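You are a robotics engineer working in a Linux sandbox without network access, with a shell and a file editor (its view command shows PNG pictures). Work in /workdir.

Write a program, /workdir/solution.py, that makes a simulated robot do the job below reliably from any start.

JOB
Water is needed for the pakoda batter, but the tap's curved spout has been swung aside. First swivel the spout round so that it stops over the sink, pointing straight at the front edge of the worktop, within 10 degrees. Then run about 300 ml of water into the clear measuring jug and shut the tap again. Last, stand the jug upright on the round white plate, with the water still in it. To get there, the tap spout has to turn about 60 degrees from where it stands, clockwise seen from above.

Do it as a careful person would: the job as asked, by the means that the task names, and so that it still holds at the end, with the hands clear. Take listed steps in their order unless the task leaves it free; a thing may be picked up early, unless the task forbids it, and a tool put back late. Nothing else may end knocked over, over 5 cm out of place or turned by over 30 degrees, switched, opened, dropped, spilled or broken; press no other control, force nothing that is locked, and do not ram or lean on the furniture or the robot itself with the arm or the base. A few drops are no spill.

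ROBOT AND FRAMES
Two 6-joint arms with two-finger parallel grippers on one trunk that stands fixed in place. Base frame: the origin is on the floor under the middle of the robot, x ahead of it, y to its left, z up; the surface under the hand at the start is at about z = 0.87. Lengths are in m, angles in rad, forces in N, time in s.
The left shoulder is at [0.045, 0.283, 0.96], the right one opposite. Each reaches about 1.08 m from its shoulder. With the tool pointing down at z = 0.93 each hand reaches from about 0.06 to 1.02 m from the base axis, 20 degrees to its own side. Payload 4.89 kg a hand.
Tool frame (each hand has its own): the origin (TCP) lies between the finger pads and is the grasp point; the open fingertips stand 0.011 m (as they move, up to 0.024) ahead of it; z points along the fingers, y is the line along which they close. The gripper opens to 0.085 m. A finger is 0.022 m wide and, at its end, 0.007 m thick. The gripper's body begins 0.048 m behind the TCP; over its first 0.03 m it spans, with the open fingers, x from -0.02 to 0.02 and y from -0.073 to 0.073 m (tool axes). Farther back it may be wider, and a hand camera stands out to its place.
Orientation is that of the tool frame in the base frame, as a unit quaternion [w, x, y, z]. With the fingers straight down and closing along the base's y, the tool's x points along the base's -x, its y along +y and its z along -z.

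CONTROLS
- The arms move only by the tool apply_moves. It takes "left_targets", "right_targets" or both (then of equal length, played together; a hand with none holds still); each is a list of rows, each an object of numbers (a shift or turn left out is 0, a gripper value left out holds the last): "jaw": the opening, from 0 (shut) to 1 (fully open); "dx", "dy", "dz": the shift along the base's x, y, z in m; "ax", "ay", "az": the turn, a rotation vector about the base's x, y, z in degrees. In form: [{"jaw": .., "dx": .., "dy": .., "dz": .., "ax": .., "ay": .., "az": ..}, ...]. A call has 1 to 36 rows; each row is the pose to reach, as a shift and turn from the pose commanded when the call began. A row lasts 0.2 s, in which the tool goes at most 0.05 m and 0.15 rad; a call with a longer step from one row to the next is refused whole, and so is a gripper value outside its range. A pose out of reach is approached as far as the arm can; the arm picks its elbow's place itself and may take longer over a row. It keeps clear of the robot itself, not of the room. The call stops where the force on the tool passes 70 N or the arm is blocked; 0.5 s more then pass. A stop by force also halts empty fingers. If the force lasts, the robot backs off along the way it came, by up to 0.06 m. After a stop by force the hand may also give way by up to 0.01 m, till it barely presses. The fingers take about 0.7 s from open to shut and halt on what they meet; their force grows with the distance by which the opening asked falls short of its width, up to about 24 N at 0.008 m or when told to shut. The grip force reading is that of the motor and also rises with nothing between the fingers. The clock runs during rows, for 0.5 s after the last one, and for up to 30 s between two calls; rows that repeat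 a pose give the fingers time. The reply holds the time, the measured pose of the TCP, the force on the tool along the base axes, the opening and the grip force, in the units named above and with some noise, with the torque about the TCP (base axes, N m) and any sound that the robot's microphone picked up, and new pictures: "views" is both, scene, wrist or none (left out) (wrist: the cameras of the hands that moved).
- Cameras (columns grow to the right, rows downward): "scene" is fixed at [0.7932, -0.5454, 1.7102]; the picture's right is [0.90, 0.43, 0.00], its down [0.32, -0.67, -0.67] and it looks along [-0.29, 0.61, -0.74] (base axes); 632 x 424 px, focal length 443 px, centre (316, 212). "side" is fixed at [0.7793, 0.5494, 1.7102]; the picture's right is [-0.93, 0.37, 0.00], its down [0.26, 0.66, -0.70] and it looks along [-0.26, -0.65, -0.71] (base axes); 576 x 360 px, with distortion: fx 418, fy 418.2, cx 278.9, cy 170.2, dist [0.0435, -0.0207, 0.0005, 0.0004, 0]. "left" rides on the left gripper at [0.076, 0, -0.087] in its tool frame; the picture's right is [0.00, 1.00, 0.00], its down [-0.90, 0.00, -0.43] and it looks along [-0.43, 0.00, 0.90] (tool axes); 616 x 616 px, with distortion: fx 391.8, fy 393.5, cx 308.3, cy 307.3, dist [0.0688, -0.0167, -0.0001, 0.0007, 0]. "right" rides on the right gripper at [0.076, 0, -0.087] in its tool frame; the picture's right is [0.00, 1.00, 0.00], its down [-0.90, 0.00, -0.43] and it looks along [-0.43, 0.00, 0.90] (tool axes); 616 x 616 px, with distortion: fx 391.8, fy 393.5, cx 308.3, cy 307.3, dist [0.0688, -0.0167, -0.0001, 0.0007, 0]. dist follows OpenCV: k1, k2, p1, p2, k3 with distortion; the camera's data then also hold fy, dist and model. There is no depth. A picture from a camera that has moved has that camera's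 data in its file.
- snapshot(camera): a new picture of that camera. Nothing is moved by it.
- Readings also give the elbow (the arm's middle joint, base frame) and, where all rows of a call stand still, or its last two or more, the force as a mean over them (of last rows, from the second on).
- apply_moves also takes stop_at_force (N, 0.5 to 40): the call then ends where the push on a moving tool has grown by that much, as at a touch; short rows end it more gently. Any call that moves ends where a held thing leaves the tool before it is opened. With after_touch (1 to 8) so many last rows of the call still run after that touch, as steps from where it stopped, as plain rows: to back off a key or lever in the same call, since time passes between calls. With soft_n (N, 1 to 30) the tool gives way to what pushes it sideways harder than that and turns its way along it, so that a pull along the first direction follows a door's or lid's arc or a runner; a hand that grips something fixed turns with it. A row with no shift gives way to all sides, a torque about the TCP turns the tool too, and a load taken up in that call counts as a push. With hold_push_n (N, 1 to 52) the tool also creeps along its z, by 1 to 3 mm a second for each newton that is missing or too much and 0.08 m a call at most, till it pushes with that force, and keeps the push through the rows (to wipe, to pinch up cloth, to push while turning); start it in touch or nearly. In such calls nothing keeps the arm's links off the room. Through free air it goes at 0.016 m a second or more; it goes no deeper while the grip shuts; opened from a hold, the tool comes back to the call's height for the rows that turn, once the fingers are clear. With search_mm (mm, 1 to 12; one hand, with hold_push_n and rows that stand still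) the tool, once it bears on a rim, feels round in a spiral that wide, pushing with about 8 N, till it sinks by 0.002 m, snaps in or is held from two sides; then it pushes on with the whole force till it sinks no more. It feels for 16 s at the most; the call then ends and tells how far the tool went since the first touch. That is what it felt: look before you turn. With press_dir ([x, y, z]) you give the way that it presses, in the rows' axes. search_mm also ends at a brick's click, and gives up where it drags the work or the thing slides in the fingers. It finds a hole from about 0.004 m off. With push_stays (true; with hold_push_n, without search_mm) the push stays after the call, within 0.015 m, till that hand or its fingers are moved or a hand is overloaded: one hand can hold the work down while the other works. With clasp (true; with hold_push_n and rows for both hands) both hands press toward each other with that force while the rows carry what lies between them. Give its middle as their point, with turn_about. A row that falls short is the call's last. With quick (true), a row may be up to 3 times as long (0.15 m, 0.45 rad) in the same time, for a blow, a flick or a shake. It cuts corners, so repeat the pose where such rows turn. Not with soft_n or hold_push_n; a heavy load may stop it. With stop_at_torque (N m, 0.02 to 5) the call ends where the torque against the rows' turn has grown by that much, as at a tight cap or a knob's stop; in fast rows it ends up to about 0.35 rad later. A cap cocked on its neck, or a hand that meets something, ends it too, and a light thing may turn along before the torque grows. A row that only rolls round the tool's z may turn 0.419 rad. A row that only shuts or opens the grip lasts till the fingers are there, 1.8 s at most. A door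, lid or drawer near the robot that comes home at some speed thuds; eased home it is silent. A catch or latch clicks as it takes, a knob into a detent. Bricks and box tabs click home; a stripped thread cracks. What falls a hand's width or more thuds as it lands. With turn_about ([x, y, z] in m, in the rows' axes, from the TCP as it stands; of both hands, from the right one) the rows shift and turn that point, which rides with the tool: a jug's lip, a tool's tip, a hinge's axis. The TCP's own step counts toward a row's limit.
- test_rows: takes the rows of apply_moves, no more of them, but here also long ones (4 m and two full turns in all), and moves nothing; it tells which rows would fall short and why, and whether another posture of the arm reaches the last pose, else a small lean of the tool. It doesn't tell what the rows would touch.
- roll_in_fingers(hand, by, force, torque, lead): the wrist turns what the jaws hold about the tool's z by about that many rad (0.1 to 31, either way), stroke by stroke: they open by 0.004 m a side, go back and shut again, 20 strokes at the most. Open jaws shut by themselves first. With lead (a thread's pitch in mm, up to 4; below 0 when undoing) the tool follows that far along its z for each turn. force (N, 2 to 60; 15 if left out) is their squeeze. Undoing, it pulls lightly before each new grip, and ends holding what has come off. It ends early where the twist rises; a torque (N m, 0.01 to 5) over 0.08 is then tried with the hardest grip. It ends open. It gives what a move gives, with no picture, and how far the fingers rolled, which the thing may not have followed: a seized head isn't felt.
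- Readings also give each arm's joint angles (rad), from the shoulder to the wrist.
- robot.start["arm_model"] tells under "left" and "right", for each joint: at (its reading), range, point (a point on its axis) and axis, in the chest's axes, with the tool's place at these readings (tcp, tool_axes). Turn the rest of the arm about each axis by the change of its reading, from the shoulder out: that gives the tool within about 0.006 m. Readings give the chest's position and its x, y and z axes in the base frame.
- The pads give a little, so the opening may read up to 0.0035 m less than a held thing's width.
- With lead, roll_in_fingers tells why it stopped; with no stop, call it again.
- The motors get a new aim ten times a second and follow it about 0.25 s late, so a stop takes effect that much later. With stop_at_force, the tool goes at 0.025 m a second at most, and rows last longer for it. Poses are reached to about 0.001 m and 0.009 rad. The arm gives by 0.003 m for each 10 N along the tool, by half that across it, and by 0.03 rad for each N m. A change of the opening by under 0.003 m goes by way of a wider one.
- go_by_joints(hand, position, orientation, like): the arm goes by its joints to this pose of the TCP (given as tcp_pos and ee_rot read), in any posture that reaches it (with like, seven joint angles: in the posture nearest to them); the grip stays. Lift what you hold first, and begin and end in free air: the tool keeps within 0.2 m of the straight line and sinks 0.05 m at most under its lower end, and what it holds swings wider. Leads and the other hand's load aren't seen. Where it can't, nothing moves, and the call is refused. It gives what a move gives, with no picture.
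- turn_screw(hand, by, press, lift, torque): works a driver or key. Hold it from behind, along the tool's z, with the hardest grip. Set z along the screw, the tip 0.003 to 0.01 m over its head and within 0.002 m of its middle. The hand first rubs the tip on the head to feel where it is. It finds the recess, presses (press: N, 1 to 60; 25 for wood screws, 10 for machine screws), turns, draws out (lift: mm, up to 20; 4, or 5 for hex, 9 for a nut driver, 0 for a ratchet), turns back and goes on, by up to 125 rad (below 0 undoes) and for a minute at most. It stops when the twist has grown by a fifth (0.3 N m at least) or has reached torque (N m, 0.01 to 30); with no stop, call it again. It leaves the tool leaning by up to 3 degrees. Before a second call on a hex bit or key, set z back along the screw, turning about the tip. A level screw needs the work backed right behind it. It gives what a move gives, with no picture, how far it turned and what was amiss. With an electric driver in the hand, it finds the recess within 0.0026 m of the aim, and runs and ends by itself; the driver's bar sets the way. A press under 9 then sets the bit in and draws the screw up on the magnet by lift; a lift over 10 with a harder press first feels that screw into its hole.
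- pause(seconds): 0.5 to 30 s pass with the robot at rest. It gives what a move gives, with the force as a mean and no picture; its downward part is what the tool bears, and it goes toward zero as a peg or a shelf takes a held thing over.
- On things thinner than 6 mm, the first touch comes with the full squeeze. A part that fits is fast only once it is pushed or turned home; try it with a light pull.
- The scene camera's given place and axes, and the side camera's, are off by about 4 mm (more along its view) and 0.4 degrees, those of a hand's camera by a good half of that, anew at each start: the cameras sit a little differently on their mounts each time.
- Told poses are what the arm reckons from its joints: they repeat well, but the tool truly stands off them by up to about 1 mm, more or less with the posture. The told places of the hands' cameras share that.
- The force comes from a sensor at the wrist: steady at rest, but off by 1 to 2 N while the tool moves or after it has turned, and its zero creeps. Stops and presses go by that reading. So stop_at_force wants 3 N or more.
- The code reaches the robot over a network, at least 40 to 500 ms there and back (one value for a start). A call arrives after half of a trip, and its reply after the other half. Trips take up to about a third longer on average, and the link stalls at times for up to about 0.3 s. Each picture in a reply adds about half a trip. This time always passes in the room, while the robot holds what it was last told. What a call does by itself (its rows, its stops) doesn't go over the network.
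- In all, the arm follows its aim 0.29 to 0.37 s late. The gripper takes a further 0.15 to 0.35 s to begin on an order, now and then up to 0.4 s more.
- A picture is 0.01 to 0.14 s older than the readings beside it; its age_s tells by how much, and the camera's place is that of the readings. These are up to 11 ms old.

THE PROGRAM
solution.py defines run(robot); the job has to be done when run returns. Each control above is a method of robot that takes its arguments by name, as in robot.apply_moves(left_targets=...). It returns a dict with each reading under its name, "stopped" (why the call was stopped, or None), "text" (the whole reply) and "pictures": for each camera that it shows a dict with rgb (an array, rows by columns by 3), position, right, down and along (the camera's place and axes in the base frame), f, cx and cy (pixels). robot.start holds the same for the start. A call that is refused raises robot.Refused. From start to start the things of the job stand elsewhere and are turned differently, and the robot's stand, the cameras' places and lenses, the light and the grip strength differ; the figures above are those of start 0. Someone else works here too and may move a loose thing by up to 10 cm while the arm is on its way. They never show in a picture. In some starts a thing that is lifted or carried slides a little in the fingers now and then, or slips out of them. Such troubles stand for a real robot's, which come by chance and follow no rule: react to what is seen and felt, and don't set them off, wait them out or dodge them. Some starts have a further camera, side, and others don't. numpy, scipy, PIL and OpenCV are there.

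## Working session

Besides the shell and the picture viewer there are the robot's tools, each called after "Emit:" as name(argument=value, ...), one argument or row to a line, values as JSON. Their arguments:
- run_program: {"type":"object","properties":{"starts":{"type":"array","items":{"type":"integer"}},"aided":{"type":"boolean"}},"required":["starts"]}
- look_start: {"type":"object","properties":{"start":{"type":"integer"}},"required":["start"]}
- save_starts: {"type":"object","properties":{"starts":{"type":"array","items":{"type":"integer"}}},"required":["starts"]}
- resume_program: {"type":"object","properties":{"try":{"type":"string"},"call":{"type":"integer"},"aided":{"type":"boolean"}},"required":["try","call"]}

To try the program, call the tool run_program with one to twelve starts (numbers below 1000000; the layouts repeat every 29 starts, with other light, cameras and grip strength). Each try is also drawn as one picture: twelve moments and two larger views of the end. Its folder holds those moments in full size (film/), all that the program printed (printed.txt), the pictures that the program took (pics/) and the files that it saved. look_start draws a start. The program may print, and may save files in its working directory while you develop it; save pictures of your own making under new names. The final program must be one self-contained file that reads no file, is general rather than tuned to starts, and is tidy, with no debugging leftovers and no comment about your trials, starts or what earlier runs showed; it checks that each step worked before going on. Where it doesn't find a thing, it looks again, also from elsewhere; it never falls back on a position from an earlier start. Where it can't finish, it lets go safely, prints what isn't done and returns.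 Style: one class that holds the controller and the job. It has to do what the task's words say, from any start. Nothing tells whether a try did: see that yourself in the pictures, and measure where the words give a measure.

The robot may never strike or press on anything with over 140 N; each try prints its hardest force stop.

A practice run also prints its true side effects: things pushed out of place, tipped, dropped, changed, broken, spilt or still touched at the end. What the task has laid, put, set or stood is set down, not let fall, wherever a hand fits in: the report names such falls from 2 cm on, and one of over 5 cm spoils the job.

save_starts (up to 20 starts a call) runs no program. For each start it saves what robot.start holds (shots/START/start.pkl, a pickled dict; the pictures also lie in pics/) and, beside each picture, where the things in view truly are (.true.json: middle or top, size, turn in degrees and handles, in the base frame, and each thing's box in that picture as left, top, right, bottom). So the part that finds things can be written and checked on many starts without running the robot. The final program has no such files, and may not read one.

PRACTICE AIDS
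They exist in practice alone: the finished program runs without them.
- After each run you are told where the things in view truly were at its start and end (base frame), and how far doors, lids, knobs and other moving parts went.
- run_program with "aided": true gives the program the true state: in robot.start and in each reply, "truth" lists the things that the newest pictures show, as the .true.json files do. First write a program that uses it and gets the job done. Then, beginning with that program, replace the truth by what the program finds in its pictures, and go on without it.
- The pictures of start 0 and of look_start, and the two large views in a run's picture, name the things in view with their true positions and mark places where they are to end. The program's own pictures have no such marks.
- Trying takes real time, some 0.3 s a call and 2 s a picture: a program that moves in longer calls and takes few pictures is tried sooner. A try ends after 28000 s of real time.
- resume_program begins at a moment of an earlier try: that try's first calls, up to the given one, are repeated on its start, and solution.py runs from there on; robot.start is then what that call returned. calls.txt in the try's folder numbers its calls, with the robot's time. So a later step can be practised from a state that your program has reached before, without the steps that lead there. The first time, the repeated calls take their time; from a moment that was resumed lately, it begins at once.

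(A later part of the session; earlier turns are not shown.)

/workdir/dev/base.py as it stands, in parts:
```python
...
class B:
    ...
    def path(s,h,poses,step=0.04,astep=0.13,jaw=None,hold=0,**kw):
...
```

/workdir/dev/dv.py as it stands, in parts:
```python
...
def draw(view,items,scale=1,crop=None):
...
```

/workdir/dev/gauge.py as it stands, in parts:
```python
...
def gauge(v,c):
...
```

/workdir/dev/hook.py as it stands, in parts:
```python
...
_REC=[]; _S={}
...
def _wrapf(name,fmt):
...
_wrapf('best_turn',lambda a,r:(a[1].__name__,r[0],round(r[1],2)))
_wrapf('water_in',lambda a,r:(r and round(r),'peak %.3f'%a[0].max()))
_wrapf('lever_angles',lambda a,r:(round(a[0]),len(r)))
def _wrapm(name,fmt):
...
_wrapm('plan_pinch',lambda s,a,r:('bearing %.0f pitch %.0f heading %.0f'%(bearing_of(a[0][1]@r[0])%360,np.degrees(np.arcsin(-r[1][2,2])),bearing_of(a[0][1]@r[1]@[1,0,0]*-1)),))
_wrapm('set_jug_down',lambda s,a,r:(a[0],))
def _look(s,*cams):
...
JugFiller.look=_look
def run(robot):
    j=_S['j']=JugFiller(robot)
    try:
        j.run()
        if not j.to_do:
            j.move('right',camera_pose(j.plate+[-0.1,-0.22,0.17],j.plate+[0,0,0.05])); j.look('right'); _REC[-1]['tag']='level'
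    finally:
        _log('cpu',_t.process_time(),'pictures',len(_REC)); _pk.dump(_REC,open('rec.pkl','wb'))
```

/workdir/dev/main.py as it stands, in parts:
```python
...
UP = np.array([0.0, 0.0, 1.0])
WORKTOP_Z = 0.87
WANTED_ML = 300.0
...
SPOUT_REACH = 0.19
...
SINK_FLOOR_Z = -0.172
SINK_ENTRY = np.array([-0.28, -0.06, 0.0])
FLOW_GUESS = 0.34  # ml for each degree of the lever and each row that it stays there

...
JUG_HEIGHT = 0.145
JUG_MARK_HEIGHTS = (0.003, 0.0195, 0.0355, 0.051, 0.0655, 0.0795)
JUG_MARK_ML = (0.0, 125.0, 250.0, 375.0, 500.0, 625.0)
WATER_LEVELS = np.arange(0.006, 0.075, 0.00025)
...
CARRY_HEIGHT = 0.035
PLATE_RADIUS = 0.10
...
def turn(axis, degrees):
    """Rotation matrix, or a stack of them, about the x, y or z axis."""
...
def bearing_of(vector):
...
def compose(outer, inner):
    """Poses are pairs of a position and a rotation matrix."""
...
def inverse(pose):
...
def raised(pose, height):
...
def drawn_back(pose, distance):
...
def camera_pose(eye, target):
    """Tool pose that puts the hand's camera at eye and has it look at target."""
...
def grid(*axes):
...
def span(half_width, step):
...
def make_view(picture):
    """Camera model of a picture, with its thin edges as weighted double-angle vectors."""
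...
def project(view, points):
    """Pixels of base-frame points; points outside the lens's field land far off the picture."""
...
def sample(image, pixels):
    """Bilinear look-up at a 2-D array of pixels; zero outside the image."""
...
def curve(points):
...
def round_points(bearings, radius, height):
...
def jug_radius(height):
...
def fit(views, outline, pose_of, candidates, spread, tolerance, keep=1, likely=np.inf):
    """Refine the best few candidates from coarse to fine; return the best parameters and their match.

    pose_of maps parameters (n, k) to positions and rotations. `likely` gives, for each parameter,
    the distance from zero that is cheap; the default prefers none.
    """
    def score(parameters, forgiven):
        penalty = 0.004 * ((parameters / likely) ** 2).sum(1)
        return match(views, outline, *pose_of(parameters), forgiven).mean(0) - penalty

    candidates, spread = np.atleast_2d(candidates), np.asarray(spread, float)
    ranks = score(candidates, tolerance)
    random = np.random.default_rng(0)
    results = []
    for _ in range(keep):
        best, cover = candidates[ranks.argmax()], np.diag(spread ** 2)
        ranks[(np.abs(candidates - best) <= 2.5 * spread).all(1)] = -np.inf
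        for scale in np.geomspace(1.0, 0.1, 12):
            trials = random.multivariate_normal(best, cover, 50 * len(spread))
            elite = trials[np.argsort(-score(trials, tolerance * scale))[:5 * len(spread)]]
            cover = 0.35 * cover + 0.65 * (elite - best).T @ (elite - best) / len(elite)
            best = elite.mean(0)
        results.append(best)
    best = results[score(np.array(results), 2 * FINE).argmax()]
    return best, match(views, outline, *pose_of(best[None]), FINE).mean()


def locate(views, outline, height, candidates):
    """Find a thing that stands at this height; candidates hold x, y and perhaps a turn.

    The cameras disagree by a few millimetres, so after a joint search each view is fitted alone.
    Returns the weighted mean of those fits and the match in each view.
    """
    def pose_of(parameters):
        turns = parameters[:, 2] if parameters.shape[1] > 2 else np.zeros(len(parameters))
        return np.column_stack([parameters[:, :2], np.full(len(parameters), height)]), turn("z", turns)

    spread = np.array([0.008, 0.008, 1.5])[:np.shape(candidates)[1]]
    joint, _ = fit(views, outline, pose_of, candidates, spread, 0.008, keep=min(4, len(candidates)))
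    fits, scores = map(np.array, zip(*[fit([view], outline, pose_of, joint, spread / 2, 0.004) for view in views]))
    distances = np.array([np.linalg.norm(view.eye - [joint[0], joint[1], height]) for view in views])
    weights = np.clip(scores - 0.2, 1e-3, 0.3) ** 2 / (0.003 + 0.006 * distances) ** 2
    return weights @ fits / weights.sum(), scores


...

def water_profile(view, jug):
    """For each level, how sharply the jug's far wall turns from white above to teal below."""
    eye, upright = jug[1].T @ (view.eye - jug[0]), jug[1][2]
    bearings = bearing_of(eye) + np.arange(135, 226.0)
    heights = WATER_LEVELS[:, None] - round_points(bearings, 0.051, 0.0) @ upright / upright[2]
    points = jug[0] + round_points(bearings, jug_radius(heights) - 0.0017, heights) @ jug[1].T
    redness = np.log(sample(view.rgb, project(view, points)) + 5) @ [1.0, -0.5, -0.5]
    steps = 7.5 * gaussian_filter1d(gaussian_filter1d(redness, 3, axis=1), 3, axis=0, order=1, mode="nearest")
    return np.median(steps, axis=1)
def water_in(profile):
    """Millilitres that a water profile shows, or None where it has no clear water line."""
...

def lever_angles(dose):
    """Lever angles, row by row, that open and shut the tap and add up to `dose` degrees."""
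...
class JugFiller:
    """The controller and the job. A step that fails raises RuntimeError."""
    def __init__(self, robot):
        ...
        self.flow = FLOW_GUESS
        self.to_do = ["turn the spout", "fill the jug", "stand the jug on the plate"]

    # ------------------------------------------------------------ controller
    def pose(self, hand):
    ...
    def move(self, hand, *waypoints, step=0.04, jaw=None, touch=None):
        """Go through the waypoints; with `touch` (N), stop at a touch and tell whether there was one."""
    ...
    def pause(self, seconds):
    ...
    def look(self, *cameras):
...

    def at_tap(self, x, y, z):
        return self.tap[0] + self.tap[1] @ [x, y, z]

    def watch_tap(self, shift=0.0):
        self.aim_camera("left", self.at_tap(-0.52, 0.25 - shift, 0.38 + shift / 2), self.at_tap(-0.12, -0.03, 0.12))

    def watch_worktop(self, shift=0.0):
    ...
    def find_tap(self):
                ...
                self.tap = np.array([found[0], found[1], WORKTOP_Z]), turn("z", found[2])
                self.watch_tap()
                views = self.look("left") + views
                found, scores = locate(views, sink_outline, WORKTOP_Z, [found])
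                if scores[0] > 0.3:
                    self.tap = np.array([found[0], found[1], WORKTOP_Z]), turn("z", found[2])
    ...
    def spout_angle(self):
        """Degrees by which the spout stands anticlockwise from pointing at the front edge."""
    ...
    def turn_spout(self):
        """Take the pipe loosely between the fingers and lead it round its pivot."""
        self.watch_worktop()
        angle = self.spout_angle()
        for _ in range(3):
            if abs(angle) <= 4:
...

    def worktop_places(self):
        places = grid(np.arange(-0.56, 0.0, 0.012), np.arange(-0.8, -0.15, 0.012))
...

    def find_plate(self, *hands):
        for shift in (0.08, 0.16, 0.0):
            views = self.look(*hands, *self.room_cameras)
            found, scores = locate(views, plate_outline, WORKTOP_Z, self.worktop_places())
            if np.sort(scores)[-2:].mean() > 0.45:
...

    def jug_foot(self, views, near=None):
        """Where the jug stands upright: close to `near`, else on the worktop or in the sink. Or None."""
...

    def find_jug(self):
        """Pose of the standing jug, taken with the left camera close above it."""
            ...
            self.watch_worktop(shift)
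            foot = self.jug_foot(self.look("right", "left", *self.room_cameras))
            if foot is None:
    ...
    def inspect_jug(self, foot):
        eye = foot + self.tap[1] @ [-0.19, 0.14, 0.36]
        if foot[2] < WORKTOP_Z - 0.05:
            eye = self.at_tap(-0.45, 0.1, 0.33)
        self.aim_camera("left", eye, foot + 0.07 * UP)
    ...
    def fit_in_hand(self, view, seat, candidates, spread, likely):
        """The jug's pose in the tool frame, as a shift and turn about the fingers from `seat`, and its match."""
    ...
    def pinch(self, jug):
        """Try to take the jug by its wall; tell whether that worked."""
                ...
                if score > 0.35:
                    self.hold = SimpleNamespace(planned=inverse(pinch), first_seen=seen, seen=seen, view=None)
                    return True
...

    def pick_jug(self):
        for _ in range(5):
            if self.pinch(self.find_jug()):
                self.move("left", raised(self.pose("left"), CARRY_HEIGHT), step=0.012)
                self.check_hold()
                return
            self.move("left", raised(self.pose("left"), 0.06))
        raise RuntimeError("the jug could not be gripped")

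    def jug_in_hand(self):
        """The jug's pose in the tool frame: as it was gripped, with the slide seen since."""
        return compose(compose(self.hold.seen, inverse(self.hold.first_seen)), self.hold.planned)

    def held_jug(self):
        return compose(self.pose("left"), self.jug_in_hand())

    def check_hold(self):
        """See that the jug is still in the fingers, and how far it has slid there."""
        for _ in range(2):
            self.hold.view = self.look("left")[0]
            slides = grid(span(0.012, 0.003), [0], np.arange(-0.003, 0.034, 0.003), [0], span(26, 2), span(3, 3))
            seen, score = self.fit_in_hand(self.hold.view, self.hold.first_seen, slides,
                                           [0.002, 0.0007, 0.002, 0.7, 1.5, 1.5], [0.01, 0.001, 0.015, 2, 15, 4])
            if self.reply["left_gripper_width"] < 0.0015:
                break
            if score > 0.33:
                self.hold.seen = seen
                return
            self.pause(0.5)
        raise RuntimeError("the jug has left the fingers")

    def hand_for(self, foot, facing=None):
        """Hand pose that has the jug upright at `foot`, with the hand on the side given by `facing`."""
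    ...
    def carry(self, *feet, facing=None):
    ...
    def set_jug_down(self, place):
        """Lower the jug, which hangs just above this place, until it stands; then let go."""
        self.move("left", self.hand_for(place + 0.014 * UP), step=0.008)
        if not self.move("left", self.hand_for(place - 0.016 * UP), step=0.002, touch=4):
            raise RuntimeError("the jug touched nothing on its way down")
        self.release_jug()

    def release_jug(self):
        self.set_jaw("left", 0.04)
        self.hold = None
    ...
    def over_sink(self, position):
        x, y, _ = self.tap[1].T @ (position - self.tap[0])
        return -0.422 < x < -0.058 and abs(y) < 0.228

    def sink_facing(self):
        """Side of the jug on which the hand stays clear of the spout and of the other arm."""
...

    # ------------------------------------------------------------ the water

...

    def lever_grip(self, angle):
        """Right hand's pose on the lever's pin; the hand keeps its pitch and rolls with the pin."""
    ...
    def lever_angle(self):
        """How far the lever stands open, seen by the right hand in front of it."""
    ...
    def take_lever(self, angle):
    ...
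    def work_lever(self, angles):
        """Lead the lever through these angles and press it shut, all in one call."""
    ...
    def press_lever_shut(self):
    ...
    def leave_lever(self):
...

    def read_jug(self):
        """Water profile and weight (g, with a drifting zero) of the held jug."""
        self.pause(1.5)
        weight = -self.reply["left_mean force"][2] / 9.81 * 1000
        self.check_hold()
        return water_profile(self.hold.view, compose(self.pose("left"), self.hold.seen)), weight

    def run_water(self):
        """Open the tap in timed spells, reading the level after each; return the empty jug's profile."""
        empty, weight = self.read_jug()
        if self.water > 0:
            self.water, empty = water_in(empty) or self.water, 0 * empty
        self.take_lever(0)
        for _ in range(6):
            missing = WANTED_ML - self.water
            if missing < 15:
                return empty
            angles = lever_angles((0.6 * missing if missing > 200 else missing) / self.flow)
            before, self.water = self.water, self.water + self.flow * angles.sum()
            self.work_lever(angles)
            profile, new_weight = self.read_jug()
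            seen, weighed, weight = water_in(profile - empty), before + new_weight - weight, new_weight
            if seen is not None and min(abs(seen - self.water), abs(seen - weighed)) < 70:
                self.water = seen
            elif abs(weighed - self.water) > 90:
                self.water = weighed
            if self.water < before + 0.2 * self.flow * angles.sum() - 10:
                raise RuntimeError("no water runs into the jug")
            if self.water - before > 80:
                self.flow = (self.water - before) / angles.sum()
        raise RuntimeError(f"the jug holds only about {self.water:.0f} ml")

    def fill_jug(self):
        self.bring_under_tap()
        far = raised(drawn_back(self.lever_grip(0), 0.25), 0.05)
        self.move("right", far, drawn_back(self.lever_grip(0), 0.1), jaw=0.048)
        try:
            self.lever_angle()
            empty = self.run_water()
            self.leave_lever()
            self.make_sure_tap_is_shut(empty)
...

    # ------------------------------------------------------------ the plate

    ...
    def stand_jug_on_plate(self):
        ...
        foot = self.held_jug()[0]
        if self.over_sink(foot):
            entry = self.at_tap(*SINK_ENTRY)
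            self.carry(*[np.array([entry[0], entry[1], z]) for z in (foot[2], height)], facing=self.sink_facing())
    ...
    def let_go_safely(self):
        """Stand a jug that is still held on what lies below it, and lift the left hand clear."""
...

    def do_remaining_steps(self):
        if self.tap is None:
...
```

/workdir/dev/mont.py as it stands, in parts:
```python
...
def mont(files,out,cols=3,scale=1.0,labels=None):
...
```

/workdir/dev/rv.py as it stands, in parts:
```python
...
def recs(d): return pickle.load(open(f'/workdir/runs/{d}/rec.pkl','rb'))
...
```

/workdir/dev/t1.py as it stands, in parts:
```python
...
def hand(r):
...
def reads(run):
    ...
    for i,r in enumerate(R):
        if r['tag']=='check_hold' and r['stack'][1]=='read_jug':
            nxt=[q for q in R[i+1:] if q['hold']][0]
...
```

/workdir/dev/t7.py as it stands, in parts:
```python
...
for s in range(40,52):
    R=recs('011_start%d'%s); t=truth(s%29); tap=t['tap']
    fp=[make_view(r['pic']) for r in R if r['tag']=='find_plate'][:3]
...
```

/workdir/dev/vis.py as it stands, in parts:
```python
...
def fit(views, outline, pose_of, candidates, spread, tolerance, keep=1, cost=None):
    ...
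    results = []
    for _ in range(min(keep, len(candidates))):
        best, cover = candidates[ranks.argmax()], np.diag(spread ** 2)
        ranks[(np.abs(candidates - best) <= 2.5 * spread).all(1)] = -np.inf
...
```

```bash
cd /workdir/dev; cat > t8.py <<'E'
from t1 import *
import sys
G={40:275,41:312,42:281,43:311,44:293,45:295,46:290,47:294,48:291,49:306,50:315,51:334}
def sim(s):
    R=recs('011_start%d'%s); j=JugFiller.__new__(JugFiller); out=[]; seen=None
    for r in R:
        if r['tag']!='check_hold': continue
        j.reply=r['last']; first=r['hold']['first']; seen=seen or first; v=make_view(r['pic'])
        slides=grid(span(0.012,0.003),[0],np.arange(-0.003,0.034,0.003),[0],span(26,2),span(3,3))
        new,sc=j.fit_in_hand(v,first,slides,[0.002,0.0007,0.002,0.7,1.5,1.5],[0.01,0.001,0.015,2,15,4])
        near,un=j.fit_in_hand(v,seen,np.zeros(6),[0.001,0.0007,0.001,0.5,0.7,0.7],[0.0007,0.0007,0.0007,0.7,0.7,0.7])
        take=sc>max(0.33,un+0.08); new=new if take else near
        d=compose(new,inverse(seen)); ang=np.degrees(Rotation.from_matrix(d[1]).magnitude())
        o='%.2f/%.2f(%.0f,%.0f)%s'%(un,sc,np.linalg.norm(d[0])*1000,ang,'*' if take else '')
        seen=new
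        if r['stack'][1]=='read_jug':
            p=water_profile(v,compose(hand(r),seen))
            if not any('W' in x for x in out): empty=p; o+='W'
            else: w=water_in(p-empty); o+='W%s'%(w and round(w))
        out.append(o)
    return '%d '%s+' '.join(out)+' G%d'%G[s]
from multiprocessing import Pool
with Pool(2) as p: print('\n'.join(p.map(sim,range(40,52))))
E
OMP_NUM_THREADS=1 python3 t8.py
```

```text
40 0.71/0.71(1,0) 0.71/0.71(1,0) 0.65/0.67(0,0) 0.67/0.59(1,0) 0.70/0.70(0,0) 0.71/0.70(0,0)W 0.68/0.69(0,0)W203 0.68/0.68(0,0)W276 0.71/0.71(0,0)W262 0.69/0.69(0,0)W262 0.67/0.67(0,0) 0.67/0.67(0,0) G275
41 0.73/0.74(0,0) 0.70/0.70(0,0) 0.63/0.62(0,0) 0.68/0.68(0,1) 0.71/0.70(0,0)W 0.71/0.70(0,0)W180 0.68/0.68(1,0)W304 0.68/0.68(0,0)W300 0.68/0.68(0,0)W300 0.69/0.69(1,0) 0.61/0.62(0,0) G312
42 0.72/0.72(1,0) 0.70/0.70(1,0) 0.73/0.74(1,0) 0.73/0.72(1,0) 0.73/0.73(0,0)W 0.74/0.73(0,0)W193 0.73/0.73(0,0)W292 0.73/0.73(0,0)W282 0.73/0.71(0,0)W282 0.70/0.70(0,0) 0.65/0.66(0,0) G281
43 0.72/0.73(0,0) 0.71/0.71(1,0) 0.63/0.63(0,0) 0.68/0.68(0,0) 0.69/0.69(0,0)W 0.71/0.71(0,0)W191 0.70/0.70(0,0)W310 0.67/0.67(0,0)W298 0.70/0.70(0,0)W298 0.70/0.70(0,0) 0.65/0.64(1,0) G311
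44 0.68/0.68(0,0) 0.68/0.68(2,0) 0.62/0.62(0,0) 0.70/0.69(0,0) 0.69/0.69(0,0)W 0.62/0.62(0,0)W184 0.65/0.65(1,0)W298 0.68/0.68(0,0)W296 0.66/0.66(0,0)W298 0.68/0.68(0,0) 0.58/0.58(1,0) G293
45 0.66/0.66(0,0) 0.67/0.67(0,0) 0.66/0.66(1,0) 0.63/0.63(1,0) 0.62/0.62(0,0) 0.62/0.62(0,0)W 0.63/0.63(0,0)W193 0.62/0.62(0,0)W300 0.61/0.61(0,0)W300 0.62/0.62(0,0)W300 0.65/0.65(0,0) 0.63/0.63(0,1) G295
46 0.74/0.74(1,0) 0.74/0.73(1,0) 0.74/0.73(1,0) 0.75/0.74(0,0) 0.74/0.74(0,0)W 0.75/0.75(0,0)W164 0.74/0.74(0,0)W296 0.74/0.74(0,0)W286 0.74/0.74(0,0)W286 0.73/0.73(1,0) 0.69/0.71(0,0) G290
47 0.69/0.69(0,0) 0.70/0.70(0,0) 0.70/0.69(1,0) 0.71/0.70(0,0) 0.70/0.71(0,0) 0.69/0.69(0,0)W 0.74/0.73(0,0)W205 0.72/0.72(0,0)W296 0.69/0.71(0,0)W284 0.70/0.70(0,0)W284 0.70/0.70(0,0) 0.68/0.68(0,0) G294
48 0.72/0.72(0,0) 0.59/0.69(8,1)* 0.67/0.67(1,0) 0.72/0.73(0,0) 0.71/0.71(1,0)W 0.74/0.75(1,0)W215 0.74/0.75(1,0)W306 0.72/0.72(0,0)W294 0.72/0.72(0,0)W294 0.69/0.69(1,0) 0.67/0.67(0,0) G291
49 0.73/0.73(0,0) 0.73/0.73(0,0) 0.70/0.70(1,0) 0.68/0.68(0,0) 0.72/0.73(1,0) 0.71/0.73(0,0)W 0.75/0.75(1,0)W195 0.74/0.73(1,0)W308 0.72/0.73(0,0)W296 0.73/0.73(0,0)W296 0.70/0.70(0,0) 0.67/0.67(0,0) G306
50 0.67/0.67(0,0) 0.66/0.66(0,0) 0.62/0.62(1,1) 0.63/0.63(0,0) 0.64/0.64(1,0) 0.64/0.64(0,0)W 0.68/0.68(0,0)W180 0.66/0.66(0,0)W304 0.65/0.65(1,0)W304 0.65/0.65(0,0)W304 0.64/0.64(0,0) 0.52/0.52(1,0) G315
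51 0.64/0.64(0,0) 0.65/0.66(1,3) 0.62/0.62(0,1) 0.67/0.67(1,0) 0.66/0.65(0,0)W 0.68/0.68(0,0)WNone 0.67/0.67(0,0)W343 0.67/0.67(0,0)W331 0.68/0.67(0,0)W331 0.64/0.64(0,0) 0.38/0.38(1,0) G334
```

```bash
cd /workdir/dev; cat > t9.py <<'E'
from t1 import *
for run in ['010_start31','010_start32']+['011_start%d'%s for s in range(40,52)]:
    o=[]
    for r,h in reads(run)[:3]:
        p=water_profile(make_view(r['pic']),compose(hand(r),h['seen'])); l=WATER_LEVELS[p.argmax()]
        o.append('%3.0f %.3f/%.3f'%(np.interp(l,JUG_MARK_HEIGHTS,JUG_MARK_ML),p.max(),p[np.abs(WATER_LEVELS-l)>0.004].max()))
    print(run,*o,sep=' | ')
E
python3 t9.py; cp main.py main_v2.py
```

```text
010_start31 | 412 0.001/0.001 | 162 0.022/0.001 | 300 0.010/0.000
010_start32 | 438 0.002/0.001 | 189 0.137/0.001 | 298 0.127/0.001
011_start40 | 500 0.001/0.000 | 219 0.128/0.006 | 290 0.139/0.006
011_start41 | 525 0.001/0.001 | 180 0.151/0.001 | 306 0.157/0.001
011_start42 | 359 0.001/0.001 | 193 0.118/0.012 | 292 0.127/0.016
011_start43 | 300 0.000/0.000 | 191 0.124/0.002 | 310 0.115/0.001
011_start44 | 542 0.001/0.000 | 184 0.186/0.011 | 298 0.167/0.002
011_start45 | 162 0.001/0.001 | 193 0.022/0.001 | 300 0.022/0.002
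011_start46 | 472 0.002/0.001 | 164 0.127/0.001 | 296 0.132/0.002
011_start47 | 392 0.002/0.001 | 205 0.111/0.002 | 296 0.120/0.002
011_start48 | 472 0.002/0.001 | 213 0.147/0.009 | 288 0.134/0.005
011_start49 | 453 0.001/0.001 | 195 0.144/0.001 | 313 0.128/0.001
011_start50 | 459 0.002/0.001 | 180 0.116/0.002 | 304 0.125/0.003
011_start51 | 496 0.002/0.001 | 207 0.005/0.001 | 343 0.120/0.002
```

```bash
cd /workdir/dev; python3 - <<'E'
s=open('main.py').read()
def rep(a,b,n=1):
    global s
    assert s.count(a)==n,(s.count(a),a); s=s.replace(a,b)
def between(a,b,new):
    global s
    i=s.index(a); k=s.index(b,i); s=s[:i]+new+s[k:]

rep('SINK_ENTRY = np.array([-0.28, -0.06, 0.0])','SINK_ENTRY = np.array([-0.26, -0.065, 0.0])')
rep('FLOW_GUESS = 0.34 ','FLOW_GUESS = 0.35 ')
rep('    for _ in range(keep):\n','    for _ in range(min(keep, len(candidates))):\n')
rep('spread, 0.008, keep=min(4, len(candidates)))','spread, 0.008, keep=4)')
between('def water_profile(view, jug):','def lever_angles','''def water_in(view, jug):
    """Millilitres in the jug, from where its far wall turns from white to teal; None with no clear line."""
    eye, upright = jug[1].T @ (view.eye - jug[0]), jug[1][2]
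    bearings = bearing_of(eye) + np.arange(135, 226.0)
    heights = WATER_LEVELS[:, None] - round_points(bearings, 0.051, 0.0) @ upright / upright[2]
    points = jug[0] + round_points(bearings, jug_radius(heights) - 0.0017, heights) @ jug[1].T
    redness = np.log(sample(view.rgb, project(view, points)) + 5) @ [1.0, -0.5, -0.5]
    steps = 7.5 * gaussian_filter1d(gaussian_filter1d(redness, 3, axis=1), 3, axis=0, order=1, mode="nearest")
    profile = np.median(steps, axis=1)
    level = WATER_LEVELS[profile.argmax()]
    rival = profile[np.abs(WATER_LEVELS - level) > 0.004].max()
    if profile.max() < max(0.005, 2 * rival):
        return None
    return float(np.interp(level, JUG_MARK_HEIGHTS, JUG_MARK_ML))


''')
rep('''        self.to_do = ["turn the spout", "fill the jug", "stand the jug on the plate"]
''','''        self.done = dict.fromkeys(("turn the spout", "fill the jug", "stand the jug on the plate"), False)
''')
rep('''    def at_tap(self, x, y, z):
        return self.tap[0] + self.tap[1] @ [x, y, z]
''','''    def at_tap(self, x, y, z):
        return self.tap[0] + self.tap[1] @ [x, y, z]

    def from_tap(self, position):
        return self.tap[1].T @ (position - self.tap[0])
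''')
rep('''        self.watch_worktop()
        angle = self.spout_angle()
''','''        self.watch_tap()
        self.watch_worktop()
        angle = self.spout_angle()
''')
between('    def worktop_places(self):','    def find_plate','''    def places(self, xs, ys):
        """A grid of places given in the tap's frame, as base-frame x and y."""
        return self.tap[0][:2] + grid(np.arange(*xs, 0.012), np.arange(*ys, 0.012)) @ self.tap[1][:2, :2].T

''')
rep('locate(views, plate_outline, WORKTOP_Z, self.worktop_places())','locate(views, plate_outline, WORKTOP_Z, self.places(*BESIDE_SINK))')
rep('''SINK_ENTRY =''','''BESIDE_SINK = (-0.56, 0.0), (-0.8, -0.15)
IN_SINK = (-0.38, -0.1), (-0.18, 0.19)
SINK_ENTRY =''')
between('    def jug_foot(self, views, near=None):','    def find_jug','''    def jug_near(self, views, foot):
        """Foot of the upright jug close to the given one and at its height, or None."""
        found, scores = locate(views, jug_body_outline, foot[2], foot[:2] + grid(span(0.13, 0.01), span(0.13, 0.01)))
        return np.append(found, foot[2]) if scores.max() > 0.35 else None

    def jug_anywhere(self, views):
        """Foot of the upright jug on the worktop, on the plate or in the sink, or None."""
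        for height, area in ((WORKTOP_Z, BESIDE_SINK), (WORKTOP_Z + SINK_FLOOR_Z, IN_SINK)):
            found, scores = locate(views, jug_body_outline, height, self.places(*area))
            if scores.max() > 0.45:
                on_plate = self.plate is not None and np.linalg.norm(found - self.plate[:2]) < PLATE_RADIUS
                return np.append(found, self.plate[2] if on_plate else height)
        return None

''')
rep('foot = self.jug_foot(self.look("right", "left", *self.room_cameras))','foot = self.jug_anywhere(self.look("right", "left", *self.room_cameras))')
s=s.replace('self.jug_foot(','self.jug_near(')
rep('''        if foot[2] < WORKTOP_Z - 0.05:
            eye''','''        if self.over_sink(foot):
            eye''')
between('    def pick_jug(self):','    def jug_in_hand','''    def pick_jug(self):
        """Take the jug from straight above, which lets the camera see the water in it.

        A jug that stands too far away for that is taken with a leaning hand and first stood in the sink.
        """
        jug = None
        for _ in range(6):
            gripped, jug = self.pinch(jug or self.find_jug()), None
            if not gripped:
                self.move("left", raised(self.pose("left"), 0.06))
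                continue
            self.move("left", raised(self.pose("left"), CARRY_HEIGHT), step=0.012)
            self.check_hold()
            if self.pose("left")[1][2, 2] < -0.99 or self.over_sink(self.held_jug()[0]):
                return
            self.lower_into_sink()
            jug = self.set_jug_down(self.at_tap(*SINK_ENTRY + SINK_FLOOR_Z * UP))
        raise RuntimeError("the jug could not be gripped")

''')
between('    def check_hold(self):','    def hand_for','''    def check_hold(self):
        """See that the jug is still in the fingers and follow its slide there; return the picture used."""
        view = self.look("left")[0]
        if self.reply["left_gripper_width"] < 0.0015:
            raise RuntimeError("the jug has left the fingers")
        creep = np.array([0.0007, 0.0007, 0.0007, 0.7, 0.7, 0.7])
        crept, crept_score = self.fit_in_hand(view, self.hold.seen, np.zeros(6), creep, creep)
        slides = grid(span(0.012, 0.003), [0], np.arange(-0.003, 0.034, 0.003), [0], span(26, 2), span(3, 3))
        slid, slid_score = self.fit_in_hand(view, self.hold.first_seen, slides,
                                            [0.002, 0.0007, 0.002, 0.7, 1.5, 1.5], [0.01, 0.001, 0.015, 2, 15, 4])
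        if max(crept_score, slid_score) > 0.3:
            self.hold.seen = slid if slid_score > crept_score + 0.08 else crept
        return view

''')
rep('first_seen=seen, seen=seen, view=None)','first_seen=seen, seen=seen)')
rep('''        """Lower the jug, which hangs just above this place, until it stands; then let go."""''','''        """Lower the jug, which hangs just above this place, until it stands; let go and return its pose."""''')
rep('''            raise RuntimeError("the jug touched nothing on its way down")
        self.release_jug()
''','''            raise RuntimeError("the jug touched nothing on its way down")
        foot, rotation = self.held_jug()
        self.release_jug()
        return foot, turn("z", bearing_of(rotation[:, 0]))
''')
rep('''        x, y, _ = self.tap[1].T @ (position - self.tap[0])
''','''        x, y, _ = self.from_tap(position)
''')
between('    # ------------------------------------------------------------ the water','    def lever_grip','''    def lower_into_sink(self):
        x, y, _ = self.from_tap(self.held_jug()[0])
        if x > -0.18:
            self.carry(self.at_tap(-0.18, y, CARRY_HEIGHT))
        for height in (CARRY_HEIGHT, SINK_FLOOR_Z + 0.03):
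            self.carry(self.at_tap(*SINK_ENTRY + height * UP), facing=self.sink_facing())

    # ------------------------------------------------------------ the water

    def bring_under_tap(self):
        if not self.over_sink(self.held_jug()[0]):
            self.lower_into_sink()
        facing, below_outlet = self.sink_facing(), self.at_tap(-SPOUT_REACH, 0, SINK_FLOOR_Z + 0.03)
        for _ in range(3):
            self.carry(below_outlet + turn("z", facing) @ [0.022, 0, 0], facing=facing)
            mouth = compose(self.held_jug(), (JUG_HEIGHT * UP, np.eye(3)))[0]
            if np.linalg.norm((mouth - below_outlet)[:2]) < 0.032:
                return
        raise RuntimeError("the jug is not under the spout")

''')
between('    def read_jug(self):','    # ------------------------------------------------------------ the plate','''    def read_jug(self):
        """The water seen in the held jug (ml or None) and the hand's load (g, with a drifting zero)."""
        self.pause(1.5)
        load = -self.reply["left_mean force"][2] / 9.81 * 1000
        view = self.check_hold()
        return water_in(view, compose(self.pose("left"), self.hold.seen)), load

    def run_water(self):
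        """Open the tap in timed spells, reading the level after each."""
        _, load = self.read_jug()
        self.take_lever(0)
        for _ in range(6):
            missing = WANTED_ML - self.water
            if missing < 15:
                return
            angles = lever_angles((0.6 * missing if missing > 200 else missing) / self.flow)
            before, expected = self.water, self.flow * angles.sum()
            self.water += expected
            self.work_lever(angles)
            seen, new_load = self.read_jug()
            weighed, load = before + new_load - load, new_load
            if seen is not None and min(abs(seen - self.water), abs(seen - weighed)) < 70:
                self.water = seen
            elif abs(weighed - self.water) > 90:
                self.water = max(weighed, 0.0)
            if expected > 80:
                if self.water - before < 0.2 * expected:
                    raise RuntimeError("no water runs into the jug")
                self.flow = (self.water - before) / angles.sum()
        raise RuntimeError(f"the jug holds only about {self.water:.0f} ml")

    def make_sure_tap_is_shut(self):
        """The lever has to stand upright and the level has to stay."""
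        for _ in range(3):
            before, _ = self.read_jug()
            angle = self.lever_angle()
            self.pause(2.0)
            after, _ = self.read_jug()
            rising = None not in (before, after) and after - before > 7
            if angle < 10 and not rising:
                return
            self.take_lever(angle if angle >= 10 else 2.0)
            self.press_lever_shut()
            self.leave_lever()
        raise RuntimeError("the tap does not shut")

    def fill_jug(self):
        self.bring_under_tap()
        far = raised(drawn_back(self.lever_grip(0), 0.25), 0.05)
        self.move("right", far, drawn_back(self.lever_grip(0), 0.1), jaw=0.048)
        try:
            self.lever_angle()
            self.run_water()
            self.leave_lever()
            self.make_sure_tap_is_shut()
        finally:
            if self.on_lever:
                self.press_lever_shut()
                self.leave_lever()
            self.move("right", far)
        print(f"The jug holds about {self.water:.0f} ml and the tap is shut.")

''')
between('    def do_remaining_steps(self):','def run(robot):','''    def do_job(self):
        """Do the steps in their order, as far as they are not found done already."""
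        if self.tap is None:
            self.find_tap()
        self.turn_spout()
        self.done["turn the spout"] = True
        self.pick_jug()
        if self.water > 0:
            self.water = self.read_jug()[0] or 0.0
            self.done["fill the jug"] &= self.water > WANTED_ML - 30
        if not self.done["fill the jug"]:
            self.fill_jug()
            self.done["fill the jug"] = True
        self.stand_jug_on_plate()
        self.done["stand the jug on the plate"] = True

    def run(self):
        for _ in range(4):
            try:
                self.do_job()
                return
            except (RuntimeError, self.robot.Refused) as trouble:
                print(f"Trouble: {trouble}.")
            try:
                self.let_go_safely()
            except (RuntimeError, self.robot.Refused) as trouble:
                print(f"Trouble while letting go: {trouble}.")
                break
        print("Not done: " + ", ".join(step for step, done in self.done.items() if not done) + ".")


''')
open('main.py','w').write(s)
h=open('hook.py').read()
h=h.replace("_wrapf('water_in',lambda a,r:(r and round(r),'peak %.3f'%a[0].max()))","_wrapf('water_in',lambda a,r:(r and round(r),))")
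h=h.replace("""        if not j.to_do:
            j.move('right',camera_pose(j.plate+[-0.1,-0.22,0.17],j.plate+[0,0,0.05])); j.look('right'); _REC[-1]['tag']='level'
""","")
h=h.replace("_wrapm('set_jug_down',lambda s,a,r:(a[0],))","_wrapm('set_jug_down',lambda s,a,r:(a[0],r[0]))")
open('hook.py','w').write(h)
E
python3 -m pyflakes main.py 2>/dev/null; python3 -c "import main"; grep -n "worktop_places\|jug_foot\|to_do\|hold.view" main.py hook.py; cat main.py hook.py > ../solution.py
```

```text
(no output)
```

Emit:
run_program(
  starts=[64,63,53,56],
)

```text
start 64: the program ran to its end; ended at 207 s after 122 calls; force stops 0; side effects: none; picture: runs/012_start64/film.png
truly, at the start (base frame, m): tap spout middle [0.921, 0.188, 1.142], turned to 60.0 degrees (shut 0.0, open 60.0); measuring jug middle [0.763, -0.096, 0.942], turned 165.0 degrees; side plate top [0.533, -0.091, 0.876], turned -94.0 degrees; side plate middle [0.533, -0.091, 0.88], turned -94.0 degrees
truly, at the end (base frame, m): tap spout middle [0.882, 0.255, 1.142], turned to -0.1 degrees (shut 0.0, open 60.0); measuring jug middle [0.518, -0.1, 0.949], turned -144.0 degrees; side plate top [0.533, -0.091, 0.876], turned -94.0 degrees; side plate middle [0.533, -0.091, 0.88], turned -94.0 degrees
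truly, parts that move: tap spout turns from 0 (shut) to 60 (open) degrees: 60 at the start, -0.1 to 60 on the way, -0.1 at the end; tap lever turns from 0 (shut) to 40 (open) degrees: 0 at the start, 0 to 0.1 on the way, 0 at the end; kitchen scale tare button slides from 0 (shut) to 2 (open) mm: -0 at the start, -0 to -0 on the way, -0 at the end
The spout stands 0.0 degrees from straight.
The jug holds about 300 ml and the tap is shut.
The jug stands on the plate.

start 63: the program ran to its end; ended at 206 s after 108 calls; force stops 0; side effects: none; picture: runs/012_start63/film.png
truly, at the start (base frame, m): tap spout middle [0.921, 0.088, 1.142], turned to 60.0 degrees (shut 0.0, open 60.0); measuring jug middle [0.785, -0.185, 0.942], turned -147.0 degrees; side plate top [0.503, -0.211, 0.876], turned 16.0 degrees; side plate middle [0.503, -0.211, 0.88], turned 16.0 degrees
truly, at the end (base frame, m): tap spout middle [0.882, 0.155, 1.142], turned to 0.1 degrees (shut 0.0, open 60.0); measuring jug middle [0.502, -0.227, 0.949], turned -91.0 degrees; side plate top [0.503, -0.211, 0.876], turned 16.0 degrees; side plate middle [0.503, -0.211, 0.88], turned 16.0 degrees
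truly, parts that move: tap spout turns from 0 (shut) to 60 (open) degrees: 60 at the start, 0.1 to 60 on the way, 0.1 at the end; tap lever turns from 0 (shut) to 40 (open) degrees: 0 at the start, 0 to 0.1 on the way, 0 at the end; kitchen scale tare button slides from 0 (shut) to 2 (open) mm: -0 at the start, -0 to -0 on the way, -0 at the end
The spout stands 0.0 degrees from straight.
The jug holds about 300 ml and the tap is shut.
The jug stands on the plate.

start 53: the program ran to its end; ended at 166 s after 106 calls; force stops 0; side effects: none; picture: runs/012_start53/film.png
truly, at the start (base frame, m): tap spout middle [0.921, 0.088, 1.142], turned to 60.0 degrees (shut 0.0, open 60.0); measuring jug middle [0.777, -0.172, 0.942], turned -16.0 degrees; side plate top [0.55, -0.21, 0.876], turned -90.0 degrees
truly, at the end (base frame, m): tap spout middle [0.882, 0.157, 1.142], turned to -0.9 degrees (shut 0.0, open 60.0); measuring jug middle [0.553, -0.199, 0.949], turned 63.0 degrees; side plate middle [0.55, -0.21, 0.88], turned -90.0 degrees
truly, parts that move: tap spout turns from 0 (shut) to 60 (open) degrees: 60 at the start, -0.9 to 60 on the way, -0.9 at the end; tap lever turns from 0 (shut) to 40 (open) degrees: 0 at the start, 0 to 0.7 on the way, -0 at the end; kitchen scale tare button slides from 0 (shut) to 2 (open) mm: -0 at the start, -0 to -0 on the way, -0 at the end
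The spout stands 0.0 degrees from straight.
The jug holds about 296 ml and the tap is shut.
The jug stands on the plate.

start 56: the program ran to its end; ended at 163 s after 108 calls; force stops 0; side effects: none; picture: runs/012_start56/film.png
truly, at the start (base frame, m): tap spout middle [0.871, 0.088, 1.142], turned to 60.0 degrees (shut 0.0, open 60.0); measuring jug middle [0.745, -0.225, 0.942], turned -111.0 degrees; side plate top [0.5, -0.21, 0.876], turned -90.0 degrees; side plate middle [0.5, -0.21, 0.88], turned -90.0 degrees; lid middle [0.89, -0.2, 1.109], turned -90.0 degrees
truly, at the end (base frame, m): tap spout middle [0.832, 0.154, 1.142], turned to 0.7 degrees (shut 0.0, open 60.0); measuring jug middle [0.498, -0.225, 0.949], turned -96.0 degrees; side plate top [0.5, -0.21, 0.876], turned -90.0 degrees; side plate middle [0.5, -0.21, 0.88], turned -90.0 degrees
truly, parts that move: tap spout turns from 0 (shut) to 60 (open) degrees: 60 at the start, 0.7 to 60 on the way, 0.7 at the end; tap lever turns from 0 (shut) to 40 (open) degrees: 0 at the start, 0 to 0.1 on the way, 0 at the end; kitchen scale tare button slides from 0 (shut) to 2 (open) mm: -0 at the start, -0 to -0 on the way, -0 at the end
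The spout stands 0.0 degrees from straight.
The jug holds about 286 ml and the tap is shut.
The jug stands on the plate.
```

```bash
cd /workdir/dev; cat > lev.py <<'E'
import sys,glob,os,re,json; sys.path.insert(0,'/workdir/dev')
from gauge import *
from PIL import Image
ims=[];L=[]
for d in sorted(sum([glob.glob('/workdir/runs/%s*'%a) for a in sys.argv[1:]],[])):
    f=sorted(glob.glob(d+'/pics/*_right.png'))[-1]; pic=json.load(open(f[:-3]+'json')); pic['rgb']=np.array(Image.open(f).convert('RGB')); v=make_view(pic)
    pl,_=locate([v],plate_outline,0.87,grid(np.arange(0.3,0.8,0.012),np.arange(-0.45,0.05,0.012)))
    ml,J,h,sc=gauge(v,np.array([*pl,0.876]))
    ring=lambda e:[curve(round_points(np.arange(0,360,20.),jug_radius(h)-0.0017,h))]
    im=draw(v,[(ring,J,np.eye(3))],2)
    u=(project(v,J+[0,0,0.06])*2).astype(int); im=np.pad(im,((130,130),(130,130),(0,0)))[u[1]:u[1]+260,u[0]:u[0]+260][::-1,::-1].copy()
    n=os.path.basename(d); ims.append(im); L.append('%s %.0f'%(n[4:],ml[2]))
    print(n,'gauge %.0f ml (%.0f/%.0f)'%(ml[2],ml[0],ml[1]),'fit %.2f'%sc,'off centre %.0f mm'%(1000*np.linalg.norm(J[:2]-pl)),'| program:',re.findall(r'holds about (\d+)',open(d+'/printed.txt').read()))
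mont(ims,'/workdir/v.png',6,1,L)
E
python3 lev.py 012; cut -c1-130 ../runs/012_start63/log.txt; for s in 64 53 56; do echo == $s; grep -E "plan_pinch|set_jug|play|jug_body|water_in" ../runs/012_start$s/log.txt | cut -c1-110; done
```

```text
012_start53 gauge 294 ml (300/288) fit 0.66 off centre 3 mm | program: ['296']
012_start56 gauge 288 ml (282/294) fit 0.60 off centre 0 mm | program: ['286']
012_start63 gauge 316 ml (313/319) fit 0.60 off centre 1 mm | program: ['300']
012_start64 gauge 284 ml (280/288) fit 0.60 off centre 4 mm | program: ['300']
[  0.0] locate sink_outline 0.87 [0.9582 0.1526 0.0611] [0.68 0.37 0.45 0.73]
[  5.5] locate sink_outline 0.87 [ 0.9588  0.1539 -0.0597] [0.58 0.68 0.37 0.45 0.73]
[ 10.8] best_turn spout_outline 60.0 0.57
[ 34.8] best_turn spout_outline 0.0 0.7
[ 43.7] locate jug_body_outline 0.87 [ 0.7962 -0.1776] [0.7  0.69 0.75 0.6 ]
[ 50.4] locate jug_body_outline 0.87 [ 0.7941 -0.1754] [0.78]
[ 50.4] best_turn jug_outline -148.0 0.76
[ 50.4] plan_pinch bearing 95 pitch 70 heading 6
[ 55.7] locate jug_body_outline 0.87 [ 0.7951 -0.1765] [0.59]
[ 57.8] locate jug_body_outline 0.87 [ 0.7951 -0.1765] [0.6]
[ 63.4] locate jug_body_outline 0.87 [ 0.7953 -0.1765] [0.55]
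[ 66.5] fit_in_hand [2. 2. 2.] [ 1. -0. -1.] 0.67 w 0.0055
[ 69.4] fit_in_hand [ 0. -0.  0.] [-0.  0. -0.] 0.69 w 0.0055
[ 69.4] fit_in_hand [ 1. -0. -0.] [-0. -0. -1.] 0.69 w 0.0055
[ 72.1] fit_in_hand [-0.  0. -0.] [-0.  0. -0.] 0.69 w 0.0055
[ 72.1] fit_in_hand [ 1. -0. -0.] [-0.  0. -1.] 0.69 w 0.0055
[ 76.7] fit_in_hand [-0.  0.  0.] [-0. -0. -0.] 0.61 w 0.0055
[ 76.7] fit_in_hand [-1. -0.  1.] [-0. -0.  0.] 0.61 w 0.0055
[ 80.8] fit_in_hand [-0.  0.  0.] [-0. -0. -0.] 0.68 w 0.0055
[ 80.8] fit_in_hand [-1.  0.  1.] [-0. -0. -0.] 0.68 w 0.0055
[ 86.3] play left stopped in row 9 (left hand): the force on the tool changed by as much as was asked; the commanded pose now li [
[ 90.9] set_jug_down [0.6987 0.0891 0.698 ] [0.6992 0.0892 0.6998]
[ 90.9] plan_pinch bearing 180 pitch 86 heading -90
[ 96.4] locate jug_body_outline 0.7 [0.6969 0.0908] [0.55]
[ 98.5] locate jug_body_outline 0.7 [0.6968 0.0909] [0.55]
[104.2] locate jug_body_outline 0.7 [0.6968 0.0908] [0.55]
[107.3] fit_in_hand [ 3. -3.  2.] [-0. -0.  1.] 0.74 w 0.0032
[110.1] fit_in_hand [-0.  0.  0.] [ 0.  0. -0.] 0.72 w 0.0032
[110.1] fit_in_hand [-0.  0.  0.] [ 0.  0. -0.] 0.72 w 0.0032
[113.2] fit_in_hand [ 1. -1.  2.] [-0.  0. -0.] 0.67 w 0.0032
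[113.2] fit_in_hand [-0.  0.  6.] [1. 1. 0.] 0.78 w 0.0032
[119.5] best_turn lever_outline -1.0 0.94
[122.5] fit_in_hand [ 0.  0. -0.] [-0.  0.  0.] 0.78 w 0.0032
[122.5] fit_in_hand [0. 0. 6.] [1. 1. 0.] 0.78 w 0.0032
[122.5] water_in None
[122.5] read_jug weight 232
[131.2] take_lever [-0.79, 1.14, 0.23] 0.0119
[131.2] lever_angles 514 28
[138.6] work_lever [-21.67, -2.32, 1.01] 0.0113
[141.1] fit_in_hand [-0. -0. -0.] [-0.  0.  0.] 0.76 w 0.0032
[141.1] fit_in_hand [-0.  0.  6.] [1. 1. 0.] 0.76 w 0.0032
[141.1] water_in 186
[141.1] read_jug weight 426
[141.1] lever_angles 317 18
[147.7] work_lever [-20.92, -2.6, 1.27] 0.0113
[150.2] fit_in_hand [ 0.  0. -0.] [ 0. -0. -0.] 0.76 w 0.0032
[150.2] fit_in_hand [0. 0. 5.] [1. 1. 0.] 0.76 w 0.0032
[150.2] water_in 300
[150.2] read_jug weight 516
[158.8] fit_in_hand [0. 0. 0.] [ 0. -0.  0.] 0.74 w 0.0032
[158.8] fit_in_hand [0. 0. 5.] [1. 1. 0.] 0.74 w 0.0032
[158.8] water_in 298
[158.8] read_jug weight 541
[158.8] best_turn lever_outline -1.0 0.92
[166.0] fit_in_hand [ 0. -0.  0.] [-0. -0.  0.] 0.75 w 0.0032
[166.0] fit_in_hand [0. 0. 5.] [1. 1. 0.] 0.75 w 0.0032
[166.0] water_in 298
[166.0] read_jug weight 552
[177.2] fit_in_hand [0. 0. 0.] [ 0.  0. -0.] 0.74 w 0.0032
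[177.2] fit_in_hand [0. 0. 6.] [1. 1. 0.] 0.74 w 0.0032
[177.2] locate plate_outline 0.87 [ 0.5049 -0.2123] [0.91 0.85 0.85]
[184.8] fit_in_hand [ 1. -0.  3.] [-0. -1. -0.] 0.71 w 0.0032
[184.8] fit_in_hand [-0.  0. 10.] [ 1.  0. -0.] 0.72 w 0.0032
[184.8] locate plate_outline 0.87 [ 0.5035 -0.2115] [0.69 0.47 0.76 0.76]
[193.3] play left stopped in row 9 (left hand): the force on the tool changed by as much as was asked; the commanded pose now li [
[197.8] set_jug_down [ 0.5035 -0.2115  0.876 ] [ 0.5038 -0.2126  0.8785]
[201.4] locate plate_outline 0.87 [ 0.5033 -0.2112] [0.79 0.74 0.75 0.77]
[201.4] locate jug_body_outline 0.876 [ 0.5018 -0.2123] [0.57 0.53 0.75]
[201.4] cpu 20.687619597 pictures 53
== 64
[ 42.4] locate jug_body_outline 0.87 [ 0.7736 -0.1031] [0.75 0.67 0.79 0.74]
[ 48.8] locate jug_body_outline 0.87 [ 0.7772 -0.1011] [0.67]
[ 48.8] plan_pinch bearing 110 pitch 86 heading 20
[ 53.9] locate jug_body_outline 0.87 [ 0.6302 -0.0383] [0.41]
[ 57.5] locate jug_body_outline 0.87 [ 0.7267 -0.0944] [0.75 0.37 0.77 0.71]
[ 63.1] locate jug_body_outline 0.87 [ 0.7297 -0.0926] [0.71]
[ 63.1] plan_pinch bearing 90 pitch 86 heading -0
[ 67.6] locate jug_body_outline 0.87 [ 0.7305 -0.0915] [0.6]
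[ 69.6] locate jug_body_outline 0.87 [ 0.7304 -0.0916] [0.61]
[ 75.0] locate jug_body_outline 0.87 [0.6611 0.0332] [0.5]
[ 82.4] locate jug_body_outline 0.87 [ 0.7274 -0.0935] [0.68 0.73 0.77 0.7 ]
[ 87.3] locate jug_body_outline 0.87 [ 0.7297 -0.0922] [0.71]
[ 87.3] plan_pinch bearing 90 pitch 86 heading -0
[ 91.8] locate jug_body_outline 0.87 [ 0.7305 -0.0914] [0.61]
[ 93.7] locate jug_body_outline 0.87 [ 0.7304 -0.0915] [0.62]
[ 99.2] locate jug_body_outline 0.87 [ 0.7305 -0.0913] [0.56]
[125.2] water_in None
[143.3] water_in 176
[152.7] water_in 300
[160.4] water_in 300
[167.1] water_in 298
[192.7] play left stopped in row 10 (left hand): the force on the tool changed by as much as was asked; the co
[197.1] set_jug_down [ 0.5311 -0.0922  0.876 ] [ 0.531  -0.0919  0.8766]
[203.4] locate jug_body_outline 0.876 [ 0.5281 -0.0931] [0.59 0.55 0.7 ]
== 53
[ 36.4] locate jug_body_outline 0.87 [ 0.7594 -0.1715] [0.73 0.68 0.63 0.76]
[ 41.4] locate jug_body_outline 0.87 [ 0.7627 -0.1686] [0.63]
[ 41.4] plan_pinch bearing 95 pitch 79 heading 6
[ 45.1] locate jug_body_outline 0.87 [ 0.762  -0.1686] [0.51]
[ 46.7] locate jug_body_outline 0.87 [ 0.7616 -0.1687] [0.47]
[ 51.3] locate jug_body_outline 0.87 [ 0.7622 -0.1686] [0.49]
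[ 67.7] play left stopped in row 9 (left hand): the force on the tool changed by as much as was asked; the com
[ 71.5] set_jug_down [0.6983 0.0921 0.698 ] [0.6975 0.0918 0.7   ]
[ 71.5] plan_pinch bearing 105 pitch 86 heading 15
[ 73.7] locate jug_body_outline 0.7 [0.6986 0.0937] [0.53]
[ 75.2] locate jug_body_outline 0.7 [0.6986 0.0938] [0.53]
[ 79.9] locate jug_body_outline 0.7 [0.6985 0.0937] [0.49]
[ 95.6] water_in None
[112.5] water_in 205
[119.8] water_in 296
[127.0] water_in 286
[132.8] water_in 286
[154.4] play left stopped in row 10 (left hand): the force on the tool changed by as much as was asked; the co
[158.4] set_jug_down [ 0.5469 -0.2112  0.876 ] [ 0.5475 -0.2111  0.876 ]
[164.2] locate jug_body_outline 0.876 [ 0.5436 -0.2138] [0.63 0.59 0.75]
== 56
[ 35.6] locate jug_body_outline 0.87 [ 0.7518 -0.214 ] [0.64 0.62 0.56 0.65]
[ 40.5] locate jug_body_outline 0.87 [ 0.7473 -0.2122] [0.73]
[ 40.5] plan_pinch bearing 180 pitch 70 heading -91
[ 44.2] locate jug_body_outline 0.87 [ 0.7466 -0.2116] [0.59]
[ 45.6] locate jug_body_outline 0.87 [ 0.7466 -0.2115] [0.59]
[ 50.3] locate jug_body_outline 0.87 [ 0.7467 -0.2113] [0.53]
[ 69.0] play left stopped in row 9 (left hand): the force on the tool changed by as much as was asked; the com
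[ 72.9] set_jug_down [0.6537 0.0884 0.698 ] [0.6534 0.0884 0.6989]
[ 72.9] plan_pinch bearing 185 pitch 86 heading -85
[ 74.5] locate jug_body_outline 0.699 [0.6522 0.0865] [0.56]
[ 75.9] locate jug_body_outline 0.699 [0.6522 0.0865] [0.52]
[ 80.6] locate jug_body_outline 0.699 [0.6526 0.0868] [0.54]
[ 95.2] water_in None
[112.2] water_in 168
[121.3] water_in 286
[128.8] water_in 274
[134.4] water_in 274
[155.1] play left stopped in row 10 (left hand): the force on the tool changed by as much as was asked; the co
[158.6] set_jug_down [ 0.4993 -0.2109  0.876 ] [ 0.4997 -0.2104  0.8766]
[161.8] locate jug_body_outline 0.876 [ 0.4999 -0.2115] [0.6  0.63 0.74]
```

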